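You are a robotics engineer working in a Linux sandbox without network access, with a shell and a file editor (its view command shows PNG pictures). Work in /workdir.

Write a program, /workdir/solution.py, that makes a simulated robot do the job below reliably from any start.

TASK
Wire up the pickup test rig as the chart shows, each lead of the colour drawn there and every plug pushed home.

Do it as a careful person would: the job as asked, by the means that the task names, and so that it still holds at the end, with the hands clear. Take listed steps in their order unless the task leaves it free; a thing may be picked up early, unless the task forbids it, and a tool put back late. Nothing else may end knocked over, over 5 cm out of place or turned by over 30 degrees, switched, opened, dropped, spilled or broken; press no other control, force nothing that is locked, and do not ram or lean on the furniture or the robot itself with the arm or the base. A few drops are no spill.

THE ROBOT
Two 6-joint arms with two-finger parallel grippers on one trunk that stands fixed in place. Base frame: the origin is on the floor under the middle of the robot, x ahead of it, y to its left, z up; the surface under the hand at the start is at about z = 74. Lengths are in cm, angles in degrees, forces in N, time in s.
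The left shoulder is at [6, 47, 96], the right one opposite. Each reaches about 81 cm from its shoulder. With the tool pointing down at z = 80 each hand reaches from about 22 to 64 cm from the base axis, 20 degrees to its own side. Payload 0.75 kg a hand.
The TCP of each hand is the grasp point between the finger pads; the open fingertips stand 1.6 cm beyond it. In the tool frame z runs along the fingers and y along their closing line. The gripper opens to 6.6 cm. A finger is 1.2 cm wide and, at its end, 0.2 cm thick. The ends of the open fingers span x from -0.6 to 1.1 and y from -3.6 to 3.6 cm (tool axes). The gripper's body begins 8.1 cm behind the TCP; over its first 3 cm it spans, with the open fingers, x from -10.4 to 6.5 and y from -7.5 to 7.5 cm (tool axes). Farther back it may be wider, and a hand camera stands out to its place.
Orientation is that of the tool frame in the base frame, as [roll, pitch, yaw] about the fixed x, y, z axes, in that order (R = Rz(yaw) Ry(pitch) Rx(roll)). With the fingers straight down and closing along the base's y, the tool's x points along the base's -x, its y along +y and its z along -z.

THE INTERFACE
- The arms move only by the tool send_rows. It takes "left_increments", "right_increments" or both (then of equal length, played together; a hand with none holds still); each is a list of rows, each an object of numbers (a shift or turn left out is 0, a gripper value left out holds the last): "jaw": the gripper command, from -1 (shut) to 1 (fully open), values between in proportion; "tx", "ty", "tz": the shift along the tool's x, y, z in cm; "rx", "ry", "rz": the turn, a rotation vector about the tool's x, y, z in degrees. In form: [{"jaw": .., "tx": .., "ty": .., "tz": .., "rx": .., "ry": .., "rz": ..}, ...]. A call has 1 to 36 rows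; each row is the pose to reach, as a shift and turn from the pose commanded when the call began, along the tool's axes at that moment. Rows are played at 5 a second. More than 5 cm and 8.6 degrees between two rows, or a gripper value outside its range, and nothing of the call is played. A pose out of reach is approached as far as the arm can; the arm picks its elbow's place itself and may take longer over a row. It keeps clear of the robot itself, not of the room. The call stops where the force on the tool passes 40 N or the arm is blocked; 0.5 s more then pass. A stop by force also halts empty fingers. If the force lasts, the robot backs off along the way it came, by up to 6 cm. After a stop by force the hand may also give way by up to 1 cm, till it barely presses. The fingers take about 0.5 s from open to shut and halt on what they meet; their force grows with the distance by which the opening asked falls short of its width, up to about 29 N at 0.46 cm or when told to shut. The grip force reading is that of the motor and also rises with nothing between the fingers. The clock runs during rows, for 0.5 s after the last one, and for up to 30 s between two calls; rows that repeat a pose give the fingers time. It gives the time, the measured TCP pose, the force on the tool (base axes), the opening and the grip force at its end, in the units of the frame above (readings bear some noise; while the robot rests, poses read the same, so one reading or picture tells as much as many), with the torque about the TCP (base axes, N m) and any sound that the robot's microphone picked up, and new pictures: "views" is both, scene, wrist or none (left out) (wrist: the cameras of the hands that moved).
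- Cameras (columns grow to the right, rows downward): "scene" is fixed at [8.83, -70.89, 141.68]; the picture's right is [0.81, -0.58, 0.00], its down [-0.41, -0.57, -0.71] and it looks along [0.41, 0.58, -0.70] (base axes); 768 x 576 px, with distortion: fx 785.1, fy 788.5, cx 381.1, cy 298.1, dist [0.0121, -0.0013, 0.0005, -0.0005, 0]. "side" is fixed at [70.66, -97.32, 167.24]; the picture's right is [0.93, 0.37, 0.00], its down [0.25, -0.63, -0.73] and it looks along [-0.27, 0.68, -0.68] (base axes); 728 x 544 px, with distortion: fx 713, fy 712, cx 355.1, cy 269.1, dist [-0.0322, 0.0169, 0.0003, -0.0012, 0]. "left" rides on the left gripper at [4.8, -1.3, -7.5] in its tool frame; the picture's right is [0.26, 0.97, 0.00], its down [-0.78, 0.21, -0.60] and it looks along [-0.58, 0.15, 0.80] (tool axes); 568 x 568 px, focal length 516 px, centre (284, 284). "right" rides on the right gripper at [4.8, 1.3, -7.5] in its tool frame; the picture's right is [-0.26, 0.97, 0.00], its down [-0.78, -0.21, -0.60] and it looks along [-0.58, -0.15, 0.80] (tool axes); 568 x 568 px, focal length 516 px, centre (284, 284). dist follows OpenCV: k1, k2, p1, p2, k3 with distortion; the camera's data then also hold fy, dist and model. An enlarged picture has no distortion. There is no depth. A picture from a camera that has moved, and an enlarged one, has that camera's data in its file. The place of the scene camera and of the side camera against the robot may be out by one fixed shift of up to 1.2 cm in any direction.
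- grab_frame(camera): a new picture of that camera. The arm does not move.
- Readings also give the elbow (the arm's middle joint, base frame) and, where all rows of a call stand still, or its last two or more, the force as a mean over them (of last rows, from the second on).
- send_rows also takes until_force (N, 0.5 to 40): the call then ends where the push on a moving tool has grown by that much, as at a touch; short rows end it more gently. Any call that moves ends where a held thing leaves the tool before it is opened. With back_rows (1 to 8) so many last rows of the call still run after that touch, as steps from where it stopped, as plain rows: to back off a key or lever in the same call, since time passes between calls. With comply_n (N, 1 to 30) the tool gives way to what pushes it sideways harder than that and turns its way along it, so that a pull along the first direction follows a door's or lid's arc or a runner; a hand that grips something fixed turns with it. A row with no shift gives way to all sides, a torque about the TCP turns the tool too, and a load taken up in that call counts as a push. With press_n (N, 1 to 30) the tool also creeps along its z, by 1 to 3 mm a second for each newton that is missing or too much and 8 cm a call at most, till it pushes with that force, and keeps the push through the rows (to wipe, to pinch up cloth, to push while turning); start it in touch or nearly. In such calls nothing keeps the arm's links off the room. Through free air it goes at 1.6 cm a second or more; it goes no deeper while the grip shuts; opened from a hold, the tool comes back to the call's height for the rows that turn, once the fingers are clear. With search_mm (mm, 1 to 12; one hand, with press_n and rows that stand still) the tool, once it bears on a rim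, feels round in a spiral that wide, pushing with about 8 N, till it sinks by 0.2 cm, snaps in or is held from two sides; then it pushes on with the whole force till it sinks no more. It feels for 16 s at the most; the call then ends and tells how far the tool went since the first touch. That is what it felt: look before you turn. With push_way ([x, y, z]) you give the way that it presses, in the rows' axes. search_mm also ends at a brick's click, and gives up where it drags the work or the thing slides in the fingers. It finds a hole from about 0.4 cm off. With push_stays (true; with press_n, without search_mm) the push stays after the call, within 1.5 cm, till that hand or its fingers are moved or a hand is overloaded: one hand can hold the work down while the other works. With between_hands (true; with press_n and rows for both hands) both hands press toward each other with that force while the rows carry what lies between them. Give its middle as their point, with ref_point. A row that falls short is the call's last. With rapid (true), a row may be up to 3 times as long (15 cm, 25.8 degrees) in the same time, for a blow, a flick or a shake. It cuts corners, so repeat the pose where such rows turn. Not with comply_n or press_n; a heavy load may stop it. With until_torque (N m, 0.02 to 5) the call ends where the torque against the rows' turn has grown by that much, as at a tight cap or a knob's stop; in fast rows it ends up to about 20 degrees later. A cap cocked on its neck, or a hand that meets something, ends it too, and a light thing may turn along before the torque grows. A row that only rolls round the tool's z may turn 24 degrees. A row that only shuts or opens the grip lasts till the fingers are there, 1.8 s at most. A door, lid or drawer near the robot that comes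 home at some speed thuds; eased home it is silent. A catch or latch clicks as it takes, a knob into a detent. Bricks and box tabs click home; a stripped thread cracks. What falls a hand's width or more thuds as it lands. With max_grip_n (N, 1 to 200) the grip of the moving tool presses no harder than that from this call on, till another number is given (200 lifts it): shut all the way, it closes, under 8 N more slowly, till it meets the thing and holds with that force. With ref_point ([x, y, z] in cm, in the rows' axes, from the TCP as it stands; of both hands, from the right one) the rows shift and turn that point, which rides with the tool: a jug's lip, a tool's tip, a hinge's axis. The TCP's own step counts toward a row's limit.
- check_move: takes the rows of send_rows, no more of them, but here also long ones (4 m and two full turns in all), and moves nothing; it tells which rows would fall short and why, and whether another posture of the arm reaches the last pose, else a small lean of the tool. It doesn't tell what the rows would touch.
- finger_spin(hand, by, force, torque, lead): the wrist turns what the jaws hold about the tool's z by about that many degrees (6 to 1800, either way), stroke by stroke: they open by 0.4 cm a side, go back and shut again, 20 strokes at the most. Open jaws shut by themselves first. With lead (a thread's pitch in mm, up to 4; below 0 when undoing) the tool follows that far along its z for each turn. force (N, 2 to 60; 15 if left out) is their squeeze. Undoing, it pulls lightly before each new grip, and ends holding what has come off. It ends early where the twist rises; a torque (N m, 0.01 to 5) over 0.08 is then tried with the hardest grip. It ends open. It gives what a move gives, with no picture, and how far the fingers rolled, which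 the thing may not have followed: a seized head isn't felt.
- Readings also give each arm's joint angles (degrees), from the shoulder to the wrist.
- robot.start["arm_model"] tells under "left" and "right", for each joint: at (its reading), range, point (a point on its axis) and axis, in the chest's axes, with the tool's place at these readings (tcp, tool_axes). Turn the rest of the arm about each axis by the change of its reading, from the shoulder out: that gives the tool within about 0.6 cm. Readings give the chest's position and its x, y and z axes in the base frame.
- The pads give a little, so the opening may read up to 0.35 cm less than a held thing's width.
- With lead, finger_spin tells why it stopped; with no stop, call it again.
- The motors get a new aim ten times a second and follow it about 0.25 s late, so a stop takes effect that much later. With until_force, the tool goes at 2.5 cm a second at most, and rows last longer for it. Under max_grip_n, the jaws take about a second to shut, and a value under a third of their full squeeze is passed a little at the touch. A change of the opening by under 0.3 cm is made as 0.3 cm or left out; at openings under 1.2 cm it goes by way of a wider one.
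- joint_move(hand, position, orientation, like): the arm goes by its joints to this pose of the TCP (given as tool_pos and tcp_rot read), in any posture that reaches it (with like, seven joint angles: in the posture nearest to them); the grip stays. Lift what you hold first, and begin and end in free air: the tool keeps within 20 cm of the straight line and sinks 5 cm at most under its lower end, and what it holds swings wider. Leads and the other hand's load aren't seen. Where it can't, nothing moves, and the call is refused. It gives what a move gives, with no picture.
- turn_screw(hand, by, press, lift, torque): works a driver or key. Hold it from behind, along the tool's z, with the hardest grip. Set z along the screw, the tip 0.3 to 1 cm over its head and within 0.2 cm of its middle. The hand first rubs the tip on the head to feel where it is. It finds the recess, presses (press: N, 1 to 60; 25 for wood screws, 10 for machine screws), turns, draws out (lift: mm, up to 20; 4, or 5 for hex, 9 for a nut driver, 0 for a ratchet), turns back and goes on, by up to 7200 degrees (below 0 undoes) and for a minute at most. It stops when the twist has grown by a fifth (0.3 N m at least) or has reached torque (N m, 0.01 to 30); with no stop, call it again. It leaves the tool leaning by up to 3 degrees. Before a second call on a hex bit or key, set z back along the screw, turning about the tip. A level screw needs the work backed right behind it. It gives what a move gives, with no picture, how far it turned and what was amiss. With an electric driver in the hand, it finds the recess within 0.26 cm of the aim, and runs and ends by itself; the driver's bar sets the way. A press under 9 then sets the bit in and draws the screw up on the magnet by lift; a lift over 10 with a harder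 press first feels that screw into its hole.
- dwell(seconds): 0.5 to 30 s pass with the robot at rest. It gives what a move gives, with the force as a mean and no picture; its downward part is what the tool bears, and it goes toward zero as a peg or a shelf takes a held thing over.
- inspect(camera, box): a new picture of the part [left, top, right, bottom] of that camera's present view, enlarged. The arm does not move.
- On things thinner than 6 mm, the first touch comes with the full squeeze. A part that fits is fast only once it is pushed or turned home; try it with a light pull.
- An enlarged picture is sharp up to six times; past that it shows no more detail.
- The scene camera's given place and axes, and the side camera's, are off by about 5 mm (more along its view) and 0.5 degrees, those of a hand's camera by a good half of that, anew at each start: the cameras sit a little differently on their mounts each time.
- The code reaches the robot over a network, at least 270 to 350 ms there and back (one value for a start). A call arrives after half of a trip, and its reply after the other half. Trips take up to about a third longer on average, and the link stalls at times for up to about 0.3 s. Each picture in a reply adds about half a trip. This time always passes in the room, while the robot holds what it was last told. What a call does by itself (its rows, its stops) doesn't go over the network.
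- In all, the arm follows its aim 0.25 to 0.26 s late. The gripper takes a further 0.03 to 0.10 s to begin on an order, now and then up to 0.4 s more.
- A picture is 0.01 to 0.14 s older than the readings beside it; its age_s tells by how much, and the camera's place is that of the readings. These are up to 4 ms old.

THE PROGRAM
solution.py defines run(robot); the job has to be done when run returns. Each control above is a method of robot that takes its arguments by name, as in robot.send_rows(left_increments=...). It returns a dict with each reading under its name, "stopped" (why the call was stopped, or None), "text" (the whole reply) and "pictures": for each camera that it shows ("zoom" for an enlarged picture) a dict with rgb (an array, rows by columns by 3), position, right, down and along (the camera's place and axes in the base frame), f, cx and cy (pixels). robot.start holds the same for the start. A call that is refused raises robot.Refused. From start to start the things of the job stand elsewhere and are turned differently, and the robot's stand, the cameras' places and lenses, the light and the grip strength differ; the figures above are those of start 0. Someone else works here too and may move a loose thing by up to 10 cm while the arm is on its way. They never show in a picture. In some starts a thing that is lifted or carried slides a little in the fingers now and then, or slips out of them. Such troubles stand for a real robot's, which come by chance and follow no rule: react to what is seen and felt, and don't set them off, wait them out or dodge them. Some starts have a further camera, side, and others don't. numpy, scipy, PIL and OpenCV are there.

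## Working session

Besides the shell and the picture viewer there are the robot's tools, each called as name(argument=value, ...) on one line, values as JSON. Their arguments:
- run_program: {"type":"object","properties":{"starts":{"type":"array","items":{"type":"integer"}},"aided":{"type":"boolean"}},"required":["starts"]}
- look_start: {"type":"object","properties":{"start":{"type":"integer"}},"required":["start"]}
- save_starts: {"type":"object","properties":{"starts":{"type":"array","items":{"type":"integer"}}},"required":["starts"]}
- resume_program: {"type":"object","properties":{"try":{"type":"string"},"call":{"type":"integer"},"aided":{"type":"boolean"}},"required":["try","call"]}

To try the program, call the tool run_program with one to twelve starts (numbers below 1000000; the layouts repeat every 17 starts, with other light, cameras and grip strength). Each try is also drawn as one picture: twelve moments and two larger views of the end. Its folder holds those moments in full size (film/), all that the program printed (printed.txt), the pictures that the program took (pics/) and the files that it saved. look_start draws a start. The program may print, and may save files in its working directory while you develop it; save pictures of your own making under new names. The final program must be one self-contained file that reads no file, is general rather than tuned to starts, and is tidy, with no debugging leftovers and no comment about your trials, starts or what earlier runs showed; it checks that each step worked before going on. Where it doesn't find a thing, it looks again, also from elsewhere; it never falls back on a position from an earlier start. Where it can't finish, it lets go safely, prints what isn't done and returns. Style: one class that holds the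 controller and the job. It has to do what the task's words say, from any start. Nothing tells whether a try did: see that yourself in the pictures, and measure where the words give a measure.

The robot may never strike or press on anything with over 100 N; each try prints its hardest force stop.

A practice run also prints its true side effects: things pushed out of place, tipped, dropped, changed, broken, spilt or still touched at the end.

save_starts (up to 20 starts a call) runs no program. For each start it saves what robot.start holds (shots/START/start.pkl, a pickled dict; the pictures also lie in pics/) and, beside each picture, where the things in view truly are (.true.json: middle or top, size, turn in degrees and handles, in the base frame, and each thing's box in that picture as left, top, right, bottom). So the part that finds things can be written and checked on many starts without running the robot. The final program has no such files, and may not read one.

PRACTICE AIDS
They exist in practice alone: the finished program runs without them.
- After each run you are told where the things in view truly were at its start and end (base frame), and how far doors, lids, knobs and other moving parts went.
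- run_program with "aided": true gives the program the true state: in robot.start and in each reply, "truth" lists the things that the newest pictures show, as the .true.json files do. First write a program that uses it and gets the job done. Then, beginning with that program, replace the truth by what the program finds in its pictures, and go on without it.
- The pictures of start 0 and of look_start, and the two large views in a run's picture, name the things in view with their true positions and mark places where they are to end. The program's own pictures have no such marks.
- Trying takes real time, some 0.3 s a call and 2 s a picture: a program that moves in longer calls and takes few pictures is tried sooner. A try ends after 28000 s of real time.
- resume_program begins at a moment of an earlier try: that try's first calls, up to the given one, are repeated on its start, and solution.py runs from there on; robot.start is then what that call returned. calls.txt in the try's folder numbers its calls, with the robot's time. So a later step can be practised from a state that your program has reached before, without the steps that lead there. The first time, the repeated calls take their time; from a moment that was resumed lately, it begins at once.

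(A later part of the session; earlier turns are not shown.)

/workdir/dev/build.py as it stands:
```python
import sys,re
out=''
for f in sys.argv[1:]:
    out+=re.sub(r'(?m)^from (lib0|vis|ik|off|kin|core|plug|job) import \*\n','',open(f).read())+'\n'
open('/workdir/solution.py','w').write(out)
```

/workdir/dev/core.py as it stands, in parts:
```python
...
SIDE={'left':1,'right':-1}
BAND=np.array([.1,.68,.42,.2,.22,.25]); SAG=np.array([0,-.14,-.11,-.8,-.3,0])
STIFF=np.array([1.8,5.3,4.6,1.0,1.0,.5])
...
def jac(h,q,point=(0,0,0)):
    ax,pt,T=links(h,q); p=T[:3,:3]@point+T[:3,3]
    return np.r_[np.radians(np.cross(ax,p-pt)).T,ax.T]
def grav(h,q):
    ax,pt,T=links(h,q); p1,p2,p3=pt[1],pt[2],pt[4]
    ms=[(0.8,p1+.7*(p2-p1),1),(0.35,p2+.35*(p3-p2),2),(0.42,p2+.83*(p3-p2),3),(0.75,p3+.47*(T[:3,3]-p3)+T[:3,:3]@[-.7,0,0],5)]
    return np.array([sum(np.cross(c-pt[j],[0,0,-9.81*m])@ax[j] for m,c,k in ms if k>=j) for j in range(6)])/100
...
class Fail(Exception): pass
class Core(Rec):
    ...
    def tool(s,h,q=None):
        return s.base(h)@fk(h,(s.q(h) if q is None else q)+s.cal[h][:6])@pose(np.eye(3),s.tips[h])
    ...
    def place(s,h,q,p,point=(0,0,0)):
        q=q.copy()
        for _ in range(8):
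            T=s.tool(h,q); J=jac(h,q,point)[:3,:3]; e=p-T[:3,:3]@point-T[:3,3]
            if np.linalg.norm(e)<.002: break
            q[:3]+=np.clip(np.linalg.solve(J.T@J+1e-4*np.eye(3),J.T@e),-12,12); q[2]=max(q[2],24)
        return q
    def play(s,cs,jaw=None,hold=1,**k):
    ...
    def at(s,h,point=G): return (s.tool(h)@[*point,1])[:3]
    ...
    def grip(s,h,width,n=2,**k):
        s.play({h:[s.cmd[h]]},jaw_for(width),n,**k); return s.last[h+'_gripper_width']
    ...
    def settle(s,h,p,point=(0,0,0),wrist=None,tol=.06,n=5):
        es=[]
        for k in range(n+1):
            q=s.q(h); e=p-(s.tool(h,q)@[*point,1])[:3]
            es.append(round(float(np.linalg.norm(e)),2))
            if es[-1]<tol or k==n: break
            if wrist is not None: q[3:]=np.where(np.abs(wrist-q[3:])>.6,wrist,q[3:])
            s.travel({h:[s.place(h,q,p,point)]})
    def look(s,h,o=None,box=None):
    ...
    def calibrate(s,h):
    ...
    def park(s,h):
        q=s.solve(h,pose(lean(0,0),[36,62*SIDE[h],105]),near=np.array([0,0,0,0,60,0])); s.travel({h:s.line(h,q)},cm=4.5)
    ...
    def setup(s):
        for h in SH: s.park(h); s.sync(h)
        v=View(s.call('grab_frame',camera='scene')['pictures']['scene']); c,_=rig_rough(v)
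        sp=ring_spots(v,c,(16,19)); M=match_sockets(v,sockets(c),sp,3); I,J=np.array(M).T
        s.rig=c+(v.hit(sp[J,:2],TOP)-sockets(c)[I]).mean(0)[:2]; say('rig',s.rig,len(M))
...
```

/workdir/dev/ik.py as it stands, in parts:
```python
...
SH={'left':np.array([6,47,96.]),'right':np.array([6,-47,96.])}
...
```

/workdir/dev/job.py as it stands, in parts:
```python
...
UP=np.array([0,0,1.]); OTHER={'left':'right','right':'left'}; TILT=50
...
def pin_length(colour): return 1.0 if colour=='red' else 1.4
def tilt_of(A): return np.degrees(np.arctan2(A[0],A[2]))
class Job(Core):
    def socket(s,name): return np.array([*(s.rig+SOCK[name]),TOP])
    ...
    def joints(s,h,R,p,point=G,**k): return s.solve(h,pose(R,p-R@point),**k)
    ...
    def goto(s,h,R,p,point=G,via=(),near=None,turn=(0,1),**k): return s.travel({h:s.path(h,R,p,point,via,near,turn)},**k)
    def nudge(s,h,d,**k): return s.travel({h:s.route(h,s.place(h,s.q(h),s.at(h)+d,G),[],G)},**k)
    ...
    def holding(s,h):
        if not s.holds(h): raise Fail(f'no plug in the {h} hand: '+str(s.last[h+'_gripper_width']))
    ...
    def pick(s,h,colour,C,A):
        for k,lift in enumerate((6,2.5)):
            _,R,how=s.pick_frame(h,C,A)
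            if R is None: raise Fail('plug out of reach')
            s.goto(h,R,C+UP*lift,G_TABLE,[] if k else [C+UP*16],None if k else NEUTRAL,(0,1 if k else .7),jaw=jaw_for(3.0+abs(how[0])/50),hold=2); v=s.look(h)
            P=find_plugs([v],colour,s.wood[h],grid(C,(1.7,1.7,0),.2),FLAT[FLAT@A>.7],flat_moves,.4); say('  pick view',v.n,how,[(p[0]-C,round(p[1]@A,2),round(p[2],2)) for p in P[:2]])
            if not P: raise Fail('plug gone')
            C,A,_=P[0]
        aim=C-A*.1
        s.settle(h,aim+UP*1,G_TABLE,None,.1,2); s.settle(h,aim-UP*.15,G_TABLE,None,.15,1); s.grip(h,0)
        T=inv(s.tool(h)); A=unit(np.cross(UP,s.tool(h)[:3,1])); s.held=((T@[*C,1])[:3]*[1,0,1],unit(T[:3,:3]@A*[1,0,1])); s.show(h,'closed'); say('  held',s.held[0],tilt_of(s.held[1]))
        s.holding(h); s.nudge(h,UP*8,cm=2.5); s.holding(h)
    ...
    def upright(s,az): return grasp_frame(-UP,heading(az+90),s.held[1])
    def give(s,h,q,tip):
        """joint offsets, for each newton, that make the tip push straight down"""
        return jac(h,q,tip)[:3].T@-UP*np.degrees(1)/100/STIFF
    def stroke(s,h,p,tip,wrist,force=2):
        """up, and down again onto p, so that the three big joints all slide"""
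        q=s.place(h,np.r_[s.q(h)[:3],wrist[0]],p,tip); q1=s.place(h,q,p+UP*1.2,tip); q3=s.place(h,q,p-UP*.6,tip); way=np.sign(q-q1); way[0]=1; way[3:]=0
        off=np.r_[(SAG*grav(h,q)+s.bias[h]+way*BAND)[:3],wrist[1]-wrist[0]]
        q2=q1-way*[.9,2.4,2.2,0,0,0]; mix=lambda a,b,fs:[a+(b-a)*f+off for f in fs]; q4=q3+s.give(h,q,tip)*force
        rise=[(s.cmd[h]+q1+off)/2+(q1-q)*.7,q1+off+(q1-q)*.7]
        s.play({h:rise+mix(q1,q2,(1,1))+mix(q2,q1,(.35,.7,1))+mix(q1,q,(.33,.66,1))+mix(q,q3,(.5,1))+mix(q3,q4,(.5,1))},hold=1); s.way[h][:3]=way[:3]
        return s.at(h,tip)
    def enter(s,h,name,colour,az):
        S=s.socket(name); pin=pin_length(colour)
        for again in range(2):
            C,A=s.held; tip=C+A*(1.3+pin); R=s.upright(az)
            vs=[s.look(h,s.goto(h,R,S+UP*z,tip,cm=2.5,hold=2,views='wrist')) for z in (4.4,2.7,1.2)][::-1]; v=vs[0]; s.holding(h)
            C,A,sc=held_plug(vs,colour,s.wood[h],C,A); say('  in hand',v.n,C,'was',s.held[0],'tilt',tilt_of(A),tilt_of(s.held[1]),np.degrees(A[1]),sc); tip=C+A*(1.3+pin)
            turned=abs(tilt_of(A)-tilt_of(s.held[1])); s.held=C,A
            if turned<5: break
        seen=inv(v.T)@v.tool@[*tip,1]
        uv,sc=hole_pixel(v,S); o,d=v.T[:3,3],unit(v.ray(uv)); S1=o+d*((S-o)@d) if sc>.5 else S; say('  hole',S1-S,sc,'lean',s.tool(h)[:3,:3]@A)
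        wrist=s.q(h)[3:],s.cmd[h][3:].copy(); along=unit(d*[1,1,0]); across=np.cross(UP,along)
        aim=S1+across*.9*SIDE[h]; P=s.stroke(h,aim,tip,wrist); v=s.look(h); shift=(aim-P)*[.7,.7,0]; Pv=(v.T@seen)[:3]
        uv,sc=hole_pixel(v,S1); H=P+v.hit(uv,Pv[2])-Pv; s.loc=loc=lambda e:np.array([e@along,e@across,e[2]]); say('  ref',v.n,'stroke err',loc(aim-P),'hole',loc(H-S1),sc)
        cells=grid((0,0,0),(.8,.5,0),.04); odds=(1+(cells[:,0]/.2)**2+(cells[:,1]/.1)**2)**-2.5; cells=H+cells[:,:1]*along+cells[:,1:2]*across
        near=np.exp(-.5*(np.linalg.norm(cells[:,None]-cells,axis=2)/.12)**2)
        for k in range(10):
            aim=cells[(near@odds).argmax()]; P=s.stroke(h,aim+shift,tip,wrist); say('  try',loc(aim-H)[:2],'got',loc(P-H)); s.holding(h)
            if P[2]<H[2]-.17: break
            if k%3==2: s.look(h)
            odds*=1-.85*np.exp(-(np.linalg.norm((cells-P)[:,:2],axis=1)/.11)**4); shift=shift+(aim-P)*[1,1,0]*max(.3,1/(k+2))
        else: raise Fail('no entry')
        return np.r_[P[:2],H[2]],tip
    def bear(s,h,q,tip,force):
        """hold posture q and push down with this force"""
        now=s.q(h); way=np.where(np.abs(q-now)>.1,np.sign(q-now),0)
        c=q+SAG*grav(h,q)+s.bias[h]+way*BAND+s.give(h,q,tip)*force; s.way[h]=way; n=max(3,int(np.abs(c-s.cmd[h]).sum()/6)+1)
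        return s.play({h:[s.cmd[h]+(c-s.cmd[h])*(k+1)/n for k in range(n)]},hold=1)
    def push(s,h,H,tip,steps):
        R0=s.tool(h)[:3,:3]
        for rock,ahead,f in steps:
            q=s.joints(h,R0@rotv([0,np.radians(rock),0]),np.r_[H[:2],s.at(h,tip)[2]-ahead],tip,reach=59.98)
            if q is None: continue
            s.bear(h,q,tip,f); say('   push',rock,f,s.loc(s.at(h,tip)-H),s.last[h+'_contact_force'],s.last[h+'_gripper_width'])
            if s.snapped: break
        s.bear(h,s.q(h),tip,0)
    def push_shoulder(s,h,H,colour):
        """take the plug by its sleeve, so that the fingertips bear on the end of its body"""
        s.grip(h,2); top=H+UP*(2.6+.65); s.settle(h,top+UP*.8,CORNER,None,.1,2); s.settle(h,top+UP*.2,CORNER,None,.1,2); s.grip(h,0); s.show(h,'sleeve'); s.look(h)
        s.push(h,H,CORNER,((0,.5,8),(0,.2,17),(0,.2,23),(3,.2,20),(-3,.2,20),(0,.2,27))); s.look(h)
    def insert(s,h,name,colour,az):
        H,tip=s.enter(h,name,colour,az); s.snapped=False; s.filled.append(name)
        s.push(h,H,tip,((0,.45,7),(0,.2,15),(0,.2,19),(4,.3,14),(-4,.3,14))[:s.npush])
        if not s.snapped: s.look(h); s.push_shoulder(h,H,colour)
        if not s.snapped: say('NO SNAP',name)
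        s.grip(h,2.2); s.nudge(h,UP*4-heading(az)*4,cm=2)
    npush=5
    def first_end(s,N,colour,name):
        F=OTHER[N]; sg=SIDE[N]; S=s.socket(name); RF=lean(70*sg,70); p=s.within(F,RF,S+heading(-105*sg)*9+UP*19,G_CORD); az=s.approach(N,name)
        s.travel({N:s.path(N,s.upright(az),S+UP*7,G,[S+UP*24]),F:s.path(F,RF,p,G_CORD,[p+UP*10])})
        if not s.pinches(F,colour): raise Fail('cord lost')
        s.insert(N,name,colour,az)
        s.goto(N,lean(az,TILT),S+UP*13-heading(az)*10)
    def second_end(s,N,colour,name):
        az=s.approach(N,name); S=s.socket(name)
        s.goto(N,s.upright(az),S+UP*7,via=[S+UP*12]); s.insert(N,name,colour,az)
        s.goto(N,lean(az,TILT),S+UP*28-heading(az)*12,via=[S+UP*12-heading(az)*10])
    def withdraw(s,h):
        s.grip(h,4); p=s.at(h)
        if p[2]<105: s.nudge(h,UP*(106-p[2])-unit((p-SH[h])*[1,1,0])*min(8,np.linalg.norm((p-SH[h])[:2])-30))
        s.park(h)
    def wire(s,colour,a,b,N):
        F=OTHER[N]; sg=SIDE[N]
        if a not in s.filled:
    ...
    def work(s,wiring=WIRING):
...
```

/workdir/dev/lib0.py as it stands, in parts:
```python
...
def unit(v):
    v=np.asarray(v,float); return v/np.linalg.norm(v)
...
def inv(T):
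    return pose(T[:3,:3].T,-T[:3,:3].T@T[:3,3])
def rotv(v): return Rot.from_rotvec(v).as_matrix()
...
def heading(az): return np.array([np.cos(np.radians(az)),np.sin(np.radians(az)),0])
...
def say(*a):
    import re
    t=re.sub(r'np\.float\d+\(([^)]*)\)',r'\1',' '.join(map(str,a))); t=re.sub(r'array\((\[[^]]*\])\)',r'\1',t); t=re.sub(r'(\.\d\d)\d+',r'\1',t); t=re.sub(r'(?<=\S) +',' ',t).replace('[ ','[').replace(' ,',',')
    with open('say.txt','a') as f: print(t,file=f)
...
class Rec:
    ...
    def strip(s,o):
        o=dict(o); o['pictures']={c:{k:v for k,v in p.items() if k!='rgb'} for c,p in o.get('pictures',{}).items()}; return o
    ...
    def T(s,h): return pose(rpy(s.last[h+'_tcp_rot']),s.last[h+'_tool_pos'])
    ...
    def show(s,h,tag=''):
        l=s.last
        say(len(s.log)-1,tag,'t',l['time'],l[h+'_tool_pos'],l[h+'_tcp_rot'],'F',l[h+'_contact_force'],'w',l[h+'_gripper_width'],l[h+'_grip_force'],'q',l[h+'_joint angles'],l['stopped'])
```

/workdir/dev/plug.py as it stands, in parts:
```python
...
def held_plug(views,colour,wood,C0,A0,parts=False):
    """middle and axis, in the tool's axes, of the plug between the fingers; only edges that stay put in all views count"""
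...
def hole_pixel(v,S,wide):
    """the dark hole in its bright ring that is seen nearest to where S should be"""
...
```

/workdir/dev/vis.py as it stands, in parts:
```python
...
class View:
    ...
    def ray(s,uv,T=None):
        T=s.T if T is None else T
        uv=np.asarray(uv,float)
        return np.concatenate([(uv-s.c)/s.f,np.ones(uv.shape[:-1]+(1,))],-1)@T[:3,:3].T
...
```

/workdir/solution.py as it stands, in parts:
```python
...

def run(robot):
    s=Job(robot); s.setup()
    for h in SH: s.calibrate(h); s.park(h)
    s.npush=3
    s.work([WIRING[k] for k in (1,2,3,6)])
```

```bash
cd /workdir/dev && cp job.py old/job_027.py && python3 - <<'E'
s=open('job.py').read()
a=s.index("    def give(s,h,q,tip):"); b=s.index("    def stroke(")
s=s[:a]+'''    def give(s,h,q,tip,force):
        """joint offsets that make the tip push with this force"""
        return jac(h,q,tip)[:3].T@force*np.degrees(1)/100/STIFF
'''+s[b:]
s=s.replace("q4=q3+s.give(h,q,tip)*force","q4=q3+s.give(h,q,tip,-UP*force)")
a=s.index("    def enter(s,h,name,colour,az):"); b=s.index("        wrist=s.q(h)[3:],s.cmd[h][3:].copy()")
s=s[:a]+'''    def enter(s,h,name,colour,az):
        S=s.socket(name); pin=pin_length(colour)
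        for again in range(2):
            C,A=s.held; tip=C+A*(1.3+pin); R=s.upright(az)
            vs=[s.look(h,s.goto(h,R,S+UP*z,tip,cm=2.5,hold=2,views='wrist')) for z in (4.8,3.1,1.6)][::-1]; v=vs[0]; s.holding(h)
            C,A,sc=held_plug(vs,colour,s.wood[h],C,A); say('  in hand',v.n,C,'was',s.held[0],'tilt',tilt_of(A),tilt_of(s.held[1]),np.degrees(A[1]),sc); tip=C+A*(1.3+pin)
            turned=abs(tilt_of(A)-tilt_of(s.held[1])); s.held=C,A
            if turned<7: break
        seen=inv(v.T)@v.tool@[*tip,1]
        v=s.look(h,s.goto(h,s.upright(az),S+UP*1.2-heading(az)*1.2+heading(az+90)*.9*SIDE[h],tip,cm=2,hold=2,views='wrist'))
        uv,sc=hole_pixel(v,S,.7); o,d=v.T[:3,3],unit(v.ray(uv)); S1=o+d*((S-o)@d) if sc>.35 else S; say('  hole',S1-S,sc,'lean',s.tool(h)[:3,:3]@A)
'''+s[b:]
s=s.replace("uv,sc=hole_pixel(v,S1);","uv,sc=hole_pixel(v,S1,.45);")
s=s.replace("""        for k in range(10):
            aim=cells""","""        for k in range(6):
            aim=cells""")
s=s.replace("        else: raise Fail('no entry')\n        return np.r_[P[:2],H[2]],tip","        else: return None,tip\n        return np.r_[P[:2],H[2]],tip")
a=s.index("    def bear(s,h,q,tip,force):"); b=s.index("    def first_end(")
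s=s[:a]+'''    def bear(s,h,q,tip,force):
        """hold posture q and push with this force"""
        now=s.q(h); way=np.where(np.abs(q-now)>.1,np.sign(q-now),0)
        c=q+SAG*grav(h,q)+s.bias[h]+way*BAND+s.give(h,q,tip,force); s.way[h]=way; n=max(3,int(np.abs(c-s.cmd[h]).sum()/6)+1)
        return s.play({h:[s.cmd[h]+(c-s.cmd[h])*(k+1)/n for k in range(n)]},hold=1)
    def push(s,h,H,tip,steps,R0=None):
        R0=s.tool(h)[:3,:3] if R0 is None else R0; back=unit((SH[h]-H)*[1,1,0]); side=np.cross(UP,back)
        for rock,ahead,f,fb,fs in steps:
            if s.snapped: break
            q=s.joints(h,R0@rotv([0,np.radians(rock),0]),np.r_[H[:2],s.at(h,tip)[2]-ahead],tip,reach=59.98)
            if q is None: continue
            s.bear(h,q,tip,-UP*f+back*fb+side*fs); F=np.array(s.last[h+'_contact_force']); say('   push',rock,f,fb,fs,s.loc(s.at(h,tip)-H),np.array([F@back,F@side,F[2]]),s.last[h+'_gripper_width'])
        return H[2]-s.at(h,tip)[2]
    def ease(s,h,tip): s.bear(h,s.q(h),tip,0*UP)
    def push_shoulder(s,h,H,colour):
        """take the plug by its sleeve, so that the fingertips bear on the end of its body"""
        s.grip(h,2); top=H+UP*(2.6+.65); s.settle(h,top+UP*.8,CORNER,None,.1,2)
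        for up in (.3,.7):
            s.settle(h,top+UP*up,CORNER,None,.1,2); w=s.grip(h,0); s.show(h,'sleeve'); s.look(h)
            if w<.8: break
            s.grip(h,2)
        if w<.4: raise Fail('plug fell')
        s.push(h,H,CORNER,((0,.5,8,2,0),(0,.2,17,4,0),(0,.2,23,7,0),(3,.2,20,5,0),(-3,.2,20,5,0),(0,.2,27,7,0))); s.ease(h,CORNER); s.look(h)
    def draw_out(s,h,H,tip):
        R0=s.tool(h)[:3,:3]
        for k in range(5):
            if s.at(h,tip)[2]>H[2]+.5: break
            s.bear(h,s.joints(h,R0,np.r_[H[:2],s.at(h,tip)[2]+.5],tip,reach=59.98),tip,UP*(1+k)); say('   draw',s.loc(s.at(h,tip)-H),s.last[h+'_gripper_width'])
        s.holding(h); s.nudge(h,UP*3)
    def insert(s,h,name,colour,az):
        s.snapped=False; need=.3 if colour=='red' else .6
        for attempt in range(4):
            H,tip=s.enter(h,name,colour,az)
            if H is None: say('  NO ENTRY'); s.nudge(h,UP*3); continue
            R0=s.tool(h)[:3,:3]; depth=s.push(h,H,tip,[(0,.45,7,2,0)])
            if depth<need: depth=s.push(h,H,tip,((3,.3,6,3,0),(-3,.3,6,3,0),(0,.3,8,5,0)),R0)
            if depth>need or s.snapped: break
            say('  SHALLOW'); s.draw_out(h,H,tip)
        else: raise Fail('no entry')
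        s.push(h,H,tip,((0,.2,15,2,0),(0,.2,17,7,0),(0,.2,19,11,0),(0,.2,19,7,4),(0,.2,19,7,-4),(3,.3,16,6,0),(-3,.3,16,6,0)),R0); s.ease(h,tip)
        if not s.snapped: s.look(h); s.push_shoulder(h,H,colour)
        if not s.snapped: say('NO SNAP',name)
        s.filled.append(name); s.grip(h,2.2); s.nudge(h,UP*4-heading(az)*4,cm=2)
'''+s[b:]
s=s.replace("s.settle(h,aim-UP*.15,G_TABLE,None,.15,1); s.grip(h,0)","s.settle(h,aim,G_TABLE,None,.15,1); s.bear(h,s.place(h,s.q(h),aim-UP*.3,G_TABLE),G_TABLE,-UP*3); s.grip(h,0); s.ease(h,G_TABLE)")
open('job.py','w').write(s)
open('e20.py','w').write('''def run(robot):
    s=Job(robot); s.setup()
    for h in SH: s.calibrate(h); s.park(h)
    s.work()
''')
E
python3 build.py lib0.py ik.py vis.py plug.py core.py job.py e20.py && python3 -c "import ast;ast.parse(open('/workdir/solution.py').read())"
cd /workdir && cat > ins.py <<'E'
import sys,glob,re
for d in sorted(glob.glob('runs/'+sys.argv[1]+'_start*')):
    cur=None
    for l in open(d+'/say.txt'):
        n=lambda s=l:re.findall(r'-?\d+\.?\d*',s)
        if l.startswith('  approach'):
            if cur: print(cur)
            x=n(); cur=f"{d.split('start')[1]:>3} {l.split()[1]:>3} az{float(x[1]):4.0f} q3 {float(x[5]):3.0f}"
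        elif cur is None: continue
        elif l.startswith('  in hand'): x=n(); cur+=f" v{x[0]} C({x[1]},{x[3]}) {float(x[7]):.0f}/{float(x[8]):.0f}"
        elif l.startswith('  ref'): x=n(); cur+=f" H({x[4]},{x[5]},{x[6]})"
        elif l.startswith('  try'): x=n(); cur+=f" t{x[4]}"
        elif l.startswith('   push'): x=n(); cur+=f" |{x[0]+'/' if x[0]!='0' else ''}{x[1]}:{abs(float(x[6])):.2f} F{float(x[7]):.0f},{float(x[8]):.0f}"
        elif 'sleeve' in l: cur+=' SL'
        elif 'snap' in l: cur+='*'
        elif 'SHALLOW' in l or 'NO ENTRY' in l or 'FAIL' in l: cur+=' '+l.strip()[:20]
    print(cur)
E
cat > st.sh <<'E'
#!/bin/bash
# st.sh NNN : one line per lead and all failures
for d in runs/$1_start*; do echo "#### $d $(grep -m1 -o 'w 1\.[0-9]* [0-9.]*' $d/say.txt | cut -d' ' -f3)N"; 
awk '/^==/{if(l)print l; l=$2" "$3"-"$4" t"int($7)":"} /^  approach/{l=l" "} /^  try/{l=l"t"} /^   push/{l=l"p"} /snap/{l=l"*"} /sleeve/{l=l" SLEEVE "} /SHALLOW|NO ENTRY/{l=l" "$0" "} /FAIL|NO SNAP|thud|stopped in|POSTURE|TEXT/&&!/snap.\]/{l=l"\n      "substr($0,1,150)"\n      "} /^filled/{print l; print $1,$2,$NF; l=""} END{if(l)print l}' $d/say.txt | grep -v '^ *$'; done
E
```

```text
(no output)
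```

run_program(starts=[17,18,19,20,21,22,23,24,25,26,27,28])

```text
start 17: the program ran to its end; ended at 1162 s after 480 calls; force stops 0; side effects: none; picture: runs/028_start17/film.png
truly, at the start (base frame, cm): blue lead middle [56.1, 25.7, 74.3]; blue plug middle [57.3, 16.3, 74.6], turned 131.0 degrees; blue plug middle [53.3, 16.6, 74.6], turned 42.0 degrees; yellow lead middle [49.8, 27.4, 74.3]; yellow plug middle [48.3, 18.0, 74.6], turned 94.0 degrees; yellow plug middle [44.5, 19.4, 74.6], turned 102.0 degrees; red lead middle [38.1, 26.2, 74.3]; red plug middle [38.4, 16.9, 74.6], turned 130.0 degrees; red plug middle [34.5, 17.6, 74.6], turned 126.0 degrees; black lead middle [24.3, 25.5, 74.3]; black plug middle [26.7, 16.2, 74.6], turned 141.0 degrees; black plug middle [22.7, 16.1, 74.6], turned 122.0 degrees; green lead middle [58.6, -40.0, 74.3]; green plug middle [54.9, -31.2, 74.6], turned 82.0 degrees; green plug middle [51.7, -33.5, 74.6], turned 170.0 degrees; black lead middle [44.2, -41.9, 74.3]
truly, at the end (base frame, cm): blue lead middle [49.8, -0.2, 83.8]; blue plug middle [51.7, 4.5, 79.3], turned 103.0 degrees; blue plug middle [41.1, -2.9, 79.3], turned 93.0 degrees; yellow lead middle [46.7, -9.0, 87.9]; yellow plug middle [41.1, -7.7, 79.3], turned 149.0 degrees; yellow plug middle [51.7, -6.5, 79.3], turned 103.0 degrees; red lead middle [33.9, 8.6, 86.3]; red plug middle [41.1, 6.0, 79.6], turned 98.0 degrees; red plug middle [30.3, 6.9, 79.5], turned -63.0 degrees; black lead middle [31.6, 1.9, 85.2]; black plug middle [30.3, -4.1, 79.3], turned 83.0 degrees; black plug middle [30.3, 2.1, 79.3], turned -48.0 degrees; green lead middle [49.7, -15.9, 82.9]; green plug middle [41.1, -12.5, 79.3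], turned 80.0 degrees; green plug middle [51.7, -17.5, 79.3], turned -141.0 degrees; black lead middle [33.6, -21.2, 85.7]

start 18: the program ran to its end; ended at 1180 s after 482 calls; force stops 0; side effects: none; picture: runs/028_start18/film.png
truly, at the start (base frame, cm): blue lead middle [57.3, 31.0, 74.3]; blue plug middle [56.3, 21.5, 74.6], turned 118.0 degrees; blue plug middle [52.5, 22.7, 74.6], turned 29.0 degrees; yellow lead middle [43.5, 31.1, 74.3]; yellow plug middle [47.7, 22.5, 74.6], turned 104.0 degrees; yellow plug middle [43.9, 21.6, 74.6], turned 75.0 degrees; red lead middle [40.2, 35.1, 74.4]; red plug middle [40.1, 26.0, 74.6], turned -171.0 degrees; red plug middle [36.0, 26.6, 74.6], turned 161.0 degrees; black lead middle [26.1, 33.8, 74.3]; black plug middle [27.6, 24.3, 74.6], turned 135.0 degrees; black plug middle [23.6, 24.5, 74.6], turned 117.0 degrees; green lead middle [52.3, -34.1, 74.3]; green plug middle [53.3, -24.6, 74.6], turned 54.0 degrees; green plug middle [49.3, -25.0, 74.6], turned 141.0 degrees; black lead middle [39.6, -37.0, 74.3]
truly, at the end (base frame, cm): blue lead middle [49.7, 4.6, 84.1]; blue plug middle [51.7, 9.5, 79.3], turned 97.0 degrees; blue plug middle [41.1, 2.1, 79.3], turned 92.0 degrees; yellow lead middle [46.3, -3.6, 88.0]; yellow plug middle [41.1, -2.7, 79.3], turned 163.0 degrees; yellow plug middle [51.7, -1.5, 79.3], turned 99.0 degrees; red lead middle [33.9, 13.1, 86.5]; red plug middle [41.1, 11.0, 79.5], turned 101.0 degrees; red plug middle [30.3, 11.8, 79.6], turned -58.0 degrees; black lead middle [32.1, 6.7, 85.5]; black plug middle [30.3, 0.9, 79.3], turned 83.0 degrees; black plug middle [30.3, 7.1, 79.3], turned -64.0 degrees; green lead middle [49.4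, -11.1, 82.7]; green plug middle [41.1, -7.5, 79.3], turned 85.0 degrees; green plug middle [51.7, -12.5, 79.3], turned -153.0 degrees; black lead middle [31.0, -9.6, 85.1]

start 19: the program crashed; ended at 133 s after 42 calls; force stops 0; side effects: tr middle lead b is still touched; tr middle lead is still touched; picture: runs/028_start19/film.png
truly, at the start (base frame, cm): blue lead middle [68.8, 31.9, 74.3]; blue plug middle [71.7, 22.8, 74.6], turned 141.0 degrees; blue plug middle [67.7, 22.4, 74.6], turned 52.0 degrees; yellow lead middle [55.7, 32.6, 74.3]; yellow plug middle [56.8, 22.6, 74.6], turned 35.0 degrees; yellow plug middle [52.3, 24.2, 74.6], turned 132.0 degrees; red lead middle [48.3, 30.3, 74.3]; red plug middle [49.7, 21.4, 74.6], turned 144.0 degrees; red plug middle [45.6, 21.1, 74.6], turned 31.0 degrees; black lead middle [34.4, 31.6, 74.3]; black plug middle [37.0, 22.3, 74.6], turned 142.0 degrees; black plug middle [33.0, 22.1, 74.6], turned 123.0 degrees; green lead middle [61.6, -37.1, 74.3]; green plug middle [62.3, -27.6, 74.6], turned 56.0 degrees; green plug middle [58.4, -28.2, 74.6], turned 144.0 degrees; black lead middle [50.8, -34.9, 74.3]
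truly, at the end (base frame, cm): blue lead middle [68.8, 31.9, 74.3]; blue plug middle [71.7, 22.8, 74.6], turned 141.0 degrees; blue plug middle [67.7, 22.4, 74.6], turned 52.0 degrees; yellow lead middle [48.3, -2.5, 118.6]; yellow plug middle [46.7, -6.9, 106.0], turned -153.0 degrees; yellow plug middle [44.2, 3.2, 120.4], turned 106.0 degrees; red lead middle [48.3, 30.3, 74.3]; red plug middle [49.7, 21.4, 74.6], turned 144.0 degrees; red plug middle [45.6, 21.1, 74.6], turned 35.0 degrees; black lead middle [34.4, 31.6, 74.3]; black plug middle [37.0, 22.3, 74.6], turned 142.0 degrees; black plug middle [33.0, 22.1, 74.6], turned 123.0 degrees; green lead middle [61.6, -37.1, 74.3]; green plug middle [62.3, -27.6, 74.6], turned 56.0 degrees; green plug middle [58.4, -28.2, 74.6], turned 144.0 degrees; black lead middle [50.8, -34.9, 74.3]
Traceback (most recent call last):
  File "solution.py", line 723, in run
    s.work()
    ~~~~~~^^
  File "solution.py", line 709, in work
    try: s.wire(colour,a,b,N); break
         ~~~~~~^^^^^^^^^^^^^^
  File "solution.py", line 699, in wire
    s.hand_cord(N,colour); s.first_end(N,colour,a)
                           ~~~~~~~~~~~^^^^^^^^^^^^
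  File "solution.py", line 680, in first_end
    s.travel({N:s.path(N,s.upright(az),S+UP*7,G,[S+UP*24]),F:s.path(F,RF,p,G_CORD,[p+UP*10])})
                         ~~~~~~~~~^^^^
  File "solution.py", line 600, in upright
    def upright(s,az): return grasp_frame(-UP,heading(az+90),s.held[1])
                                                      ~~^~~
TypeError: unsupported operand type(s) for +: 'NoneType' and 'int'

start 20: the program crashed; ended at 589 s after 253 calls; force stops 1, the hardest at 40 N; side effects: none; picture: runs/028_start20/film.png
truly, at the start (base frame, cm): blue lead middle [58.0, 44.0, 74.3]; blue plug middle [59.9, 34.7, 74.6], turned 135.0 degrees; blue plug middle [55.9, 34.7, 74.6], turned 46.0 degrees; yellow lead middle [50.4, 47.4, 74.3]; yellow plug middle [52.2, 38.1, 74.6], turned 112.0 degrees; yellow plug middle [48.2, 38.1, 74.6], turned 131.0 degrees; red lead middle [44.7, 44.2, 74.3]; red plug middle [44.2, 34.9, 74.6], turned 125.0 degrees; red plug middle [40.3, 36.0, 74.6], turned 121.0 degrees; black lead middle [35.3, 49.2, 74.3]; black plug middle [35.1, 39.7, 74.6], turned 125.0 degrees; black plug middle [31.2, 40.6, 74.6], turned 106.0 degrees; green lead middle [53.3, -20.3, 74.5]; green plug middle [58.6, -12.5, 74.6], turned -35.0 degrees; green plug middle [55.0, -10.9, 74.6], turned -30.0 degrees; black lead middle [52.5, -17.9, 74.4]
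truly, at the end (base frame, cm): blue lead middle [54.1, 22.3, 83.5]; blue plug middle [46.1, 17.1, 79.3], turned 107.0 degrees; blue plug middle [56.7, 24.5, 79.3], turned -32.0 degrees; yellow lead middle [51.5, 10.7, 87.7]; yellow plug middle [46.1, 12.3, 79.3], turned 103.0 degrees; yellow plug middle [56.7, 13.5, 79.3], turned 111.0 degrees; red lead middle [44.7, 44.2, 74.3]; red plug middle [44.2, 34.9, 74.6], turned 125.0 degrees; red plug middle [40.3, 36.0, 74.6], turned 121.0 degrees; black lead middle [35.3, 49.2, 74.3]; black plug middle [35.1, 39.7, 74.6], turned 125.0 degrees; black plug middle [31.2, 40.6, 74.6], turned 106.0 degrees; green lead middle [52.2, 3.9, 87.2]; green plug middle [46.1, 7.5, 79.3], turned 89.0 degrees; green plug middle [56.7, 2.5, 79.5], turned -145.0 degrees; black lead middle [57.1, -16.0, 75.7]
Traceback (most recent call last):
  File "solution.py", line 723, in run
    s.work()
    ~~~~~~^^
  File "solution.py", line 715, in work
    for h in SH: s.withdraw(h)
                 ~~~~~~~~~~^^^
  File "solution.py", line 690, in withdraw
    if p[2]<105: s.nudge(h,UP*(106-p[2])-unit((p-SH[h])*[1,1,0])*min(8,np.linalg.norm((p-SH[h])[:2])-30))
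                 ~~~~~~~^^^^^^^^^^^^^^^^^^^^^^^^^^^^^^^^^^^^^^^^^^^^^^^^^^^^^^^^^^^^^^^^^^^^^^^^^^^^^^^^^
  File "solution.py", line 529, in nudge
    def nudge(s,h,d,**k): return s.travel({h:s.route(h,s.place(h,s.q(h),s.at(h)+d,G),[],G)},**k)
                                 ~~~~~~~~^^^^^^^^^^^^^^^^^^^^^^^^^^^^^^^^^^^^^^^^^^^^^^^^^^^^^^^
  File "solution.py", line 402, in travel
    o=s.play(s.pace(cs,cm),jaw,hold,**k)
  File "solution.py", line 380, in play
    if o['stopped']: raise Fail(o['stopped'])
                     ^^^^^^^^^^^^^^^^^^^^^^^^
<run_path>.Fail: stopped in row 5 (right hand): the force on the tool passed its limit at 40 N (the readings are from after the stop); the commanded pose is now the measured one

start 21: the program ran to its end; ended at 1278 s after 540 calls; force stops 4, the hardest at 52 N; side effects: none; picture: runs/028_start21/film.png
truly, at the start (base frame, cm): blue lead middle [54.0, 39.6, 74.3]; blue plug middle [55.3, 30.2, 74.6], turned 132.0 degrees; blue plug middle [51.3, 30.5, 74.6], turned 43.0 degrees; yellow lead middle [44.7, 37.1, 74.3]; yellow plug middle [47.8, 28.1, 74.6], turned 121.0 degrees; yellow plug middle [43.8, 27.6, 74.6], turned 130.0 degrees; red lead middle [35.0, 34.1, 74.3]; red plug middle [38.1, 25.3, 74.6], turned 148.0 degrees; red plug middle [34.1, 24.8, 74.6], turned 143.0 degrees; black lead middle [24.2, 33.9, 74.3]; black plug middle [27.6, 24.9, 74.6], turned 147.0 degrees; black plug middle [23.7, 24.3, 74.6], turned 128.0 degrees; green lead middle [52.7, -28.3, 74.3]; green plug middle [52.7, -18.8, 74.6], turned 60.0 degrees; green plug middle [48.8, -19.6, 74.6], turned 147.0 degrees; black lead middle [46.7, -28.6, 74.3]
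truly, at the end (base frame, cm): blue lead middle [49.3, 12.5, 82.7]; blue plug middle [41.1, 7.1, 79.3], turned 99.0 degrees; blue plug middle [51.7, 14.5, 79.3], turned -23.0 degrees; yellow lead middle [46.4, 1.2, 87.9]; yellow plug middle [41.1, 2.3, 79.3], turned 101.0 degrees; yellow plug middle [51.7, 3.5, 79.3], turned 108.0 degrees; red lead middle [33.5, 15.2, 85.4]; red plug middle [41.1, 16.0, 79.6], turned 105.0 degrees; red plug middle [32.4, 15.3, 80.1], turned 4.0 degrees; black lead middle [31.5, 12.0, 85.3]; black plug middle [30.3, 5.9, 79.3], turned 87.0 degrees; black plug middle [30.3, 12.1, 79.3], turned -29.0 degrees; green lead middle [49.8, -4.3, 83.4]; green plug middle [51.7, -7.5, 79.3], turned 80.0 degrees; green plug middle [41.1, -2.5, 79.3], turned 83.0 degrees; black lead middle [32.1, -4.7, 85.1]

start 22: the program ran to its end; ended at 1236 s after 516 calls; force stops 0; side effects: none; picture: runs/028_start22/film.png
truly, at the start (base frame, cm): blue lead middle [66.2, 35.1, 74.3]; blue plug middle [66.1, 25.5, 74.6], turned 123.0 degrees; blue plug middle [62.2, 26.4, 74.6], turned 34.0 degrees; yellow lead middle [56.1, 29.5, 74.3]; yellow plug middle [58.6, 20.3, 74.6], turned 121.0 degrees; yellow plug middle [54.6, 20.1, 74.6], turned 128.0 degrees; red lead middle [50.2, 33.9, 74.3]; red plug middle [49.6, 24.7, 74.6], turned 124.0 degrees; red plug middle [45.7, 25.8, 74.6], turned 120.0 degrees; black lead middle [37.7, 34.6, 74.3]; black plug middle [41.4, 25.8, 74.6], turned 149.0 degrees; black plug middle [37.5, 25.1, 74.6], turned 130.0 degrees; green lead middle [60.8, -36.4, 74.3]; green plug middle [63.2, -27.1, 74.6], turned 45.0 degrees; green plug middle [59.2, -27.0, 74.6], turned 133.0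 degrees; black lead middle [48.4, -33.6, 74.3]
truly, at the end (base frame, cm): blue lead middle [59.7, 5.7, 83.1]; blue plug middle [61.7, 9.5, 79.3], turned 116.0 degrees; blue plug middle [51.1, 2.1, 79.3], turned 103.0 degrees; yellow lead middle [56.7, -3.3, 88.0]; yellow plug middle [51.1, -2.7, 79.3], turned 100.0 degrees; yellow plug middle [61.7, -1.5, 79.3], turned 124.0 degrees; red lead middle [43.8, 13.3, 86.1]; red plug middle [51.1, 11.0, 79.6], turned 107.0 degrees; red plug middle [40.3, 11.8, 79.6], turned -52.0 degrees; black lead middle [40.8, 7.2, 82.0]; black plug middle [40.3, 7.1, 79.3], turned 94.0 degrees; black plug middle [40.3, 0.9, 79.3], turned 91.0 degrees; green lead middle [59.7, -10.3, 83.2]; green plug middle [61.7, -12.5, 79.3], turned 66.0 degrees; green plug middle [51.1, -7.5, 79.3], turned 76.0 degrees; black lead middle [41.2, -9.6, 85.2]

start 23: the program ran to its end; ended at 1163 s after 473 calls; force stops 0; side effects: none; picture: runs/028_start23/film.png
truly, at the start (base frame, cm): blue lead middle [56.2, 42.2, 74.4]; blue plug middle [61.8, 34.6, 74.6], turned 34.0 degrees; blue plug middle [58.4, 32.8, 74.6], turned -14.0 degrees; yellow lead middle [51.8, 41.5, 74.4]; yellow plug middle [53.5, 32.1, 74.6], turned 30.0 degrees; yellow plug middle [49.5, 32.2, 74.6], turned 164.0 degrees; red lead middle [46.2, 39.9, 74.3]; red plug middle [45.6, 30.5, 74.6], turned 141.0 degrees; red plug middle [41.8, 31.8, 74.6], turned 136.0 degrees; black lead middle [30.7, 41.4, 74.3]; black plug middle [33.1, 32.2, 74.6], turned 141.0 degrees; black plug middle [29.1, 32.0, 74.6], turned 122.0 degrees; green lead middle [63.9, -24.5, 74.3]; green plug middle [61.1, -15.4, 74.6], turned 77.0 degrees; green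 plug middle [57.6, -17.4, 74.6], turned 165.0 degrees; black lead middle [51.1, -26.7, 74.3]
truly, at the end (base frame, cm): blue lead middle [54.2, 18.2, 82.3]; blue plug middle [46.1, 12.1, 79.3], turned -164.0 degrees; blue plug middle [56.7, 19.5, 79.3], turned -155.0 degrees; yellow lead middle [51.4, 5.7, 87.6]; yellow plug middle [46.1, 7.3, 79.3], turned 96.0 degrees; yellow plug middle [56.7, 8.5, 79.3], turned 106.0 degrees; red lead middle [38.6, 23.9, 85.4]; red plug middle [46.1, 21.0, 79.5], turned 121.0 degrees; red plug middle [35.2, 22.0, 79.7], turned -40.0 degrees; black lead middle [36.6, 17.2, 85.1]; black plug middle [35.3, 10.9, 79.3], turned 102.0 degrees; black plug middle [35.3, 17.1, 79.3], turned -43.0 degrees; green lead middle [54.7, 0.2, 83.3]; green plug middle [56.7, -2.5, 79.3], turned 76.0 degrees; green plug middle [46.1, 2.5, 79.3], turned 81.0 degrees; black lead middle [35.3, -0.7, 82.8]

start 24: the program ran to its end; ended at 1209 s after 493 calls; force stops 0; side effects: none; picture: runs/028_start24/film.png
truly, at the start (base frame, cm): blue lead middle [67.1, 43.4, 74.3]; blue plug middle [70.0, 34.3, 74.6], turned 142.0 degrees; blue plug middle [66.1, 33.9, 74.6], turned 53.0 degrees; yellow lead middle [54.4, 39.9, 74.3]; yellow plug middle [58.9, 31.5, 74.6], turned 150.0 degrees; yellow plug middle [55.0, 30.3, 74.6], turned 156.0 degrees; red lead middle [51.8, 42.2, 74.5]; red plug middle [50.7, 32.9, 74.6], turned -174.0 degrees; red plug middle [47.0, 34.4, 74.6], turned 159.0 degrees; black lead middle [35.5, 44.9, 74.3]; black plug middle [41.4, 37.4, 74.6], turned 164.0 degrees; black plug middle [37.8, 35.6, 74.6], turned 145.0 degrees; green lead middle [68.1, -22.8, 74.3]; green plug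 middle [67.9, -13.3, 74.6], turned 61.0 degrees; green plug middle [64.1, -14.2, 74.6], turned 148.0 degrees; black lead middle [61.4, -23.9, 74.3]
truly, at the end (base frame, cm): blue lead middle [59.7, 15.7, 82.8]; blue plug middle [61.7, 19.5, 79.3], turned 115.0 degrees; blue plug middle [51.1, 12.1, 79.3], turned 105.0 degrees; yellow lead middle [53.8, 9.8, 85.4]; yellow plug middle [61.7, 8.5, 79.3], turned 107.0 degrees; yellow plug middle [51.1, 7.3, 79.3], turned -44.0 degrees; red lead middle [46.3, 19.6, 88.0]; red plug middle [40.4, 21.8, 79.6], turned 119.0 degrees; red plug middle [51.1, 21.0, 79.6], turned 115.0 degrees; black lead middle [41.6, 17.1, 85.1]; black plug middle [40.3, 10.9, 79.3], turned 98.0 degrees; black plug middle [40.3, 17.1, 79.3], turned -25.0 degrees; green lead middle [59.6, -0.7, 83.1]; green plug middle [61.7, -2.5, 79.3], turned 61.0 degrees; green plug middle [51.1, 2.5, 79.3], turned 74.0 degrees; black lead middle [45.5, -2.6, 87.9]

start 25: the program ran to its end; ended at 1285 s after 564 calls; force stops 2, the hardest at 44 N; side effects: none; picture: runs/028_start25/film.png
truly, at the start (base frame, cm): blue lead middle [56.1, 32.7, 74.3]; blue plug middle [56.0, 23.2, 74.6], turned 123.0 degrees; blue plug middle [52.1, 24.0, 74.6], turned 34.0 degrees; yellow lead middle [45.4, 34.1, 74.3]; yellow plug middle [47.1, 24.7, 74.6], turned 112.0 degrees; yellow plug middle [43.1, 24.8, 74.6], turned 121.0 degrees; red lead middle [36.0, 30.4, 74.3]; red plug middle [38.8, 21.6, 74.6], turned 145.0 degrees; red plug middle [34.8, 21.2, 74.6], turned 141.0 degrees; black lead middle [25.4, 33.2, 74.3]; black plug middle [28.8, 24.3, 74.6], turned 147.0 degrees; black plug middle [24.9, 23.7, 74.6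], turned 128.0 degrees; green lead middle [58.6, -32.2, 74.3]; green plug middle [55.0, -23.4, 74.6], turned 82.0 degrees; green plug middle [51.7, -25.6, 74.6], turned 170.0 degrees; black lead middle [45.3, -33.5, 74.3]
truly, at the end (base frame, cm): blue lead middle [48.9, 7.4, 83.5]; blue plug middle [41.1, 2.1, 79.3], turned 95.0 degrees; blue plug middle [51.7, 9.5, 79.3], turned -32.0 degrees; yellow lead middle [43.2, 0.6, 83.2]; yellow plug middle [51.7, -1.5, 79.3], turned 99.0 degrees; yellow plug middle [41.1, -2.7, 79.3], turned 4.0 degrees; red lead middle [34.8, 8.3, 84.5]; red plug middle [41.1, 11.0, 79.5], turned 100.0 degrees; red plug middle [32.3, 12.5, 79.4], turned 42.0 degrees; black lead middle [29.9, 7.9, 83.8]; black plug middle [30.3, 0.9, 79.3], turned 147.0 degrees; black plug middle [30.3, 7.1, 79.3], turned -2.0 degrees; green lead middle [49.7, -9.8, 83.4]; green plug middle [51.7, -12.5, 79.3], turned 73.0 degrees; green plug middle [41.1, -7.5, 79.3], turned 83.0 degrees; black lead middle [33.9, -14.5, 87.7]

start 26: the program crashed; ended at 124 s after 40 calls; force stops 0; side effects: tr middle lead b is still touched; tr middle lead is still touched; picture: runs/028_start26/film.png
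truly, at the start (base frame, cm): blue lead middle [64.9, 30.2, 74.3]; blue plug middle [67.3, 21.0, 74.6], turned 138.0 degrees; blue plug middle [63.3, 20.8, 74.6], turned 50.0 degrees; yellow lead middle [58.0, 34.5, 74.3]; yellow plug middle [58.4, 24.9, 74.6], turned 105.0 degrees; yellow plug middle [54.4, 25.6, 74.6], turned 114.0 degrees; red lead middle [45.1, 33.1, 74.3]; red plug middle [48.3, 24.4, 74.6], turned 148.0 degrees; red plug middle [44.3, 23.8, 74.6], turned 144.0 degrees; black lead middle [34.6, 29.6, 74.3]; black plug middle [36.8, 20.2, 74.6], turned 139.0 degrees; black plug middle [32.8, 20.2, 74.6], turned 121.0 degrees; green lead middle [60.7, -39.7, 74.3]; green plug middle [59.9, -30.5, 74.6], turned 40.0 degrees; green plug middle [56.0, -31.3, 74.6], turned 127.0 degrees; black lead middle [50.2, -33.8, 74.3]
truly, at the end (base frame, cm): blue lead middle [64.9, 30.2, 74.3]; blue plug middle [67.3, 21.0, 74.6], turned 138.0 degrees; blue plug middle [63.3, 20.8, 74.6], turned 50.0 degrees; yellow lead middle [47.7, -1.6, 118.8]; yellow plug middle [45.9, -6.3, 106.3], turned -145.0 degrees; yellow plug middle [44.0, 4.4, 120.6], turned 106.0 degrees; red lead middle [45.1, 33.1, 74.3]; red plug middle [48.3, 24.4, 74.6], turned 148.0 degrees; red plug middle [44.3, 23.8, 74.6], turned 144.0 degrees; black lead middle [34.6, 29.6, 74.3]; black plug middle [36.8, 20.2, 74.6], turned 139.0 degrees; black plug middle [32.8, 20.2, 74.6], turned 121.0 degrees; green lead middle [60.7, -39.7, 74.3]; green plug middle [59.9, -30.5, 74.6], turned 40.0 degrees; green plug middle [56.0, -31.3, 74.6], turned 127.0 degrees; black lead middle [50.2, -33.8, 74.3]
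Traceback (most recent call last):
  File "solution.py", line 723, in run
    s.work()
    ~~~~~~^^
  File "solution.py", line 709, in work
    try: s.wire(colour,a,b,N); break
         ~~~~~~^^^^^^^^^^^^^^
  File "solution.py", line 699, in wire
    s.hand_cord(N,colour); s.first_end(N,colour,a)
                           ~~~~~~~~~~~^^^^^^^^^^^^
  File "solution.py", line 680, in first_end
    s.travel({N:s.path(N,s.upright(az),S+UP*7,G,[S+UP*24]),F:s.path(F,RF,p,G_CORD,[p+UP*10])})
                         ~~~~~~~~~^^^^
  File "solution.py", line 600, in upright
    def upright(s,az): return grasp_frame(-UP,heading(az+90),s.held[1])
                                                      ~~^~~
TypeError: unsupported operand type(s) for +: 'NoneType' and 'int'

start 27: the program ran to its end; ended at 1117 s after 477 calls; force stops 0; side effects: none; picture: runs/028_start27/film.png
truly, at the start (base frame, cm): blue lead middle [64.9, 39.2, 74.3]; blue plug middle [63.0, 29.9, 74.6], turned -10.0 degrees; blue plug middle [61.8, 30.8, 74.6], turned 158.0 degrees; yellow lead middle [54.3, 35.3, 74.3]; yellow plug middle [52.4, 26.1, 74.6], turned 30.0 degrees; yellow plug middle [48.8, 27.4, 74.6], turned 20.0 degrees; red lead middle [44.0, 37.1, 74.3]; red plug middle [44.4, 27.8, 74.6], turned 130.0 degrees; red plug middle [40.4, 28.5, 74.6], turned 126.0 degrees; black lead middle [33.8, 38.3, 74.3]; black plug middle [33.8, 28.7, 74.6], turned 126.0 degrees; black plug middle [29.9, 29.6, 74.6], turned 107.0 degrees; green lead middle [57.4, -32.0, 74.3]; green plug middle [60.1, -22.8, 74.6], turned 44.0 degrees; green plug middle [56.1, -22.5, 74.6], turned 131.0 degrees; black lead middle [47.7, -30.7, 74.3]
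truly, at the end (base frame, cm): blue lead middle [60.9, 40.1, 74.3]; blue plug middle [58.1, 31.1, 74.6], turned 31.0 degrees; blue plug middle [56.9, 31.8, 74.6], turned 126.0 degrees; yellow lead middle [49.7, 3.6, 86.0]; yellow plug middle [56.7, 3.5, 79.3], turned 105.0 degrees; yellow plug middle [46.1, 2.3, 79.3], turned -42.0 degrees; red lead middle [38.8, 18.5, 85.5]; red plug middle [46.1, 16.0, 79.6], turned 104.0 degrees; red plug middle [35.4, 16.8, 79.6], turned -45.0 degrees; black lead middle [35.0, 13.0, 83.2]; black plug middle [35.3, 12.1, 79.3], turned 106.0 degrees; black plug middle [35.3, 5.9, 79.3], turned 153.0 degrees; green lead middle [54.6, -5.9, 83.1]; green plug middle [46.1, -2.5, 79.3], turned 83.0 degrees; green plug middle [56.7, -7.5, 79.3], turned -139.0 degrees; black lead middle [36.0, -5.5, 83.9]

start 28: the program ran to its end; ended at 1460 s after 614 calls; force stops 1, the hardest at 43 N; side effects: none; picture: runs/028_start28/film.png
truly, at the start (base frame, cm): blue lead middle [72.2, 29.6, 74.3]; blue plug middle [68.4, 20.8, 74.6], turned 101.0 degrees; blue plug middle [65.2, 23.1, 74.6], turned 12.0 degrees; yellow lead middle [56.2, 34.8, 74.3]; yellow plug middle [59.7, 25.9, 74.6], turned 124.0 degrees; yellow plug middle [55.8, 25.3, 74.6], turned 132.0 degrees; red lead middle [46.7, 33.2, 74.3]; red plug middle [51.3, 25.2, 74.6], turned 158.0 degrees; red plug middle [47.5, 23.9, 74.6], turned 154.0 degrees; black lead middle [39.2, 31.1, 74.3]; black plug middle [38.8, 21.6, 74.6], turned 124.0 degrees; black plug middle [34.9, 22.6, 74.6], turned 107.0 degrees; green lead middle [65.3, -37.2, 74.3]; green plug middle [62.7, -28.0, 74.6], turned 76.0 degrees; green plug middle [59.2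, -29.9, 74.6], turned 163.0 degrees; black lead middle [53.2, -33.7, 74.3]
truly, at the end (base frame, cm): blue lead middle [59.8, 5.4, 83.2]; blue plug middle [61.7, 9.5, 79.3], turned 112.0 degrees; blue plug middle [51.1, 2.1, 79.3], turned 104.0 degrees; yellow lead middle [48.4, 5.7, 79.1]; yellow plug middle [46.1, -0.3, 77.4], turned -113.0 degrees; yellow plug middle [42.8, 2.1, 78.9], turned -127.0 degrees; red lead middle [46.0, 9.9, 87.9]; red plug middle [40.3, 11.9, 79.5], turned 102.0 degrees; red plug middle [51.2, 11.1, 79.8], turned 105.0 degrees; black lead middle [42.1, 6.7, 85.5]; black plug middle [40.3, 0.9, 79.3], turned 94.0 degrees; black plug middle [40.3, 7.1, 79.3], turned -57.0 degrees; green lead middle [59.7, -10.1, 83.3]; green plug middle [61.7, -12.5, 79.3], turned 71.0 degrees; green plug middle [51.1, -7.5, 79.3], turned 80.0 degrees; black lead middle [42.1, -10.5, 84.3]
```

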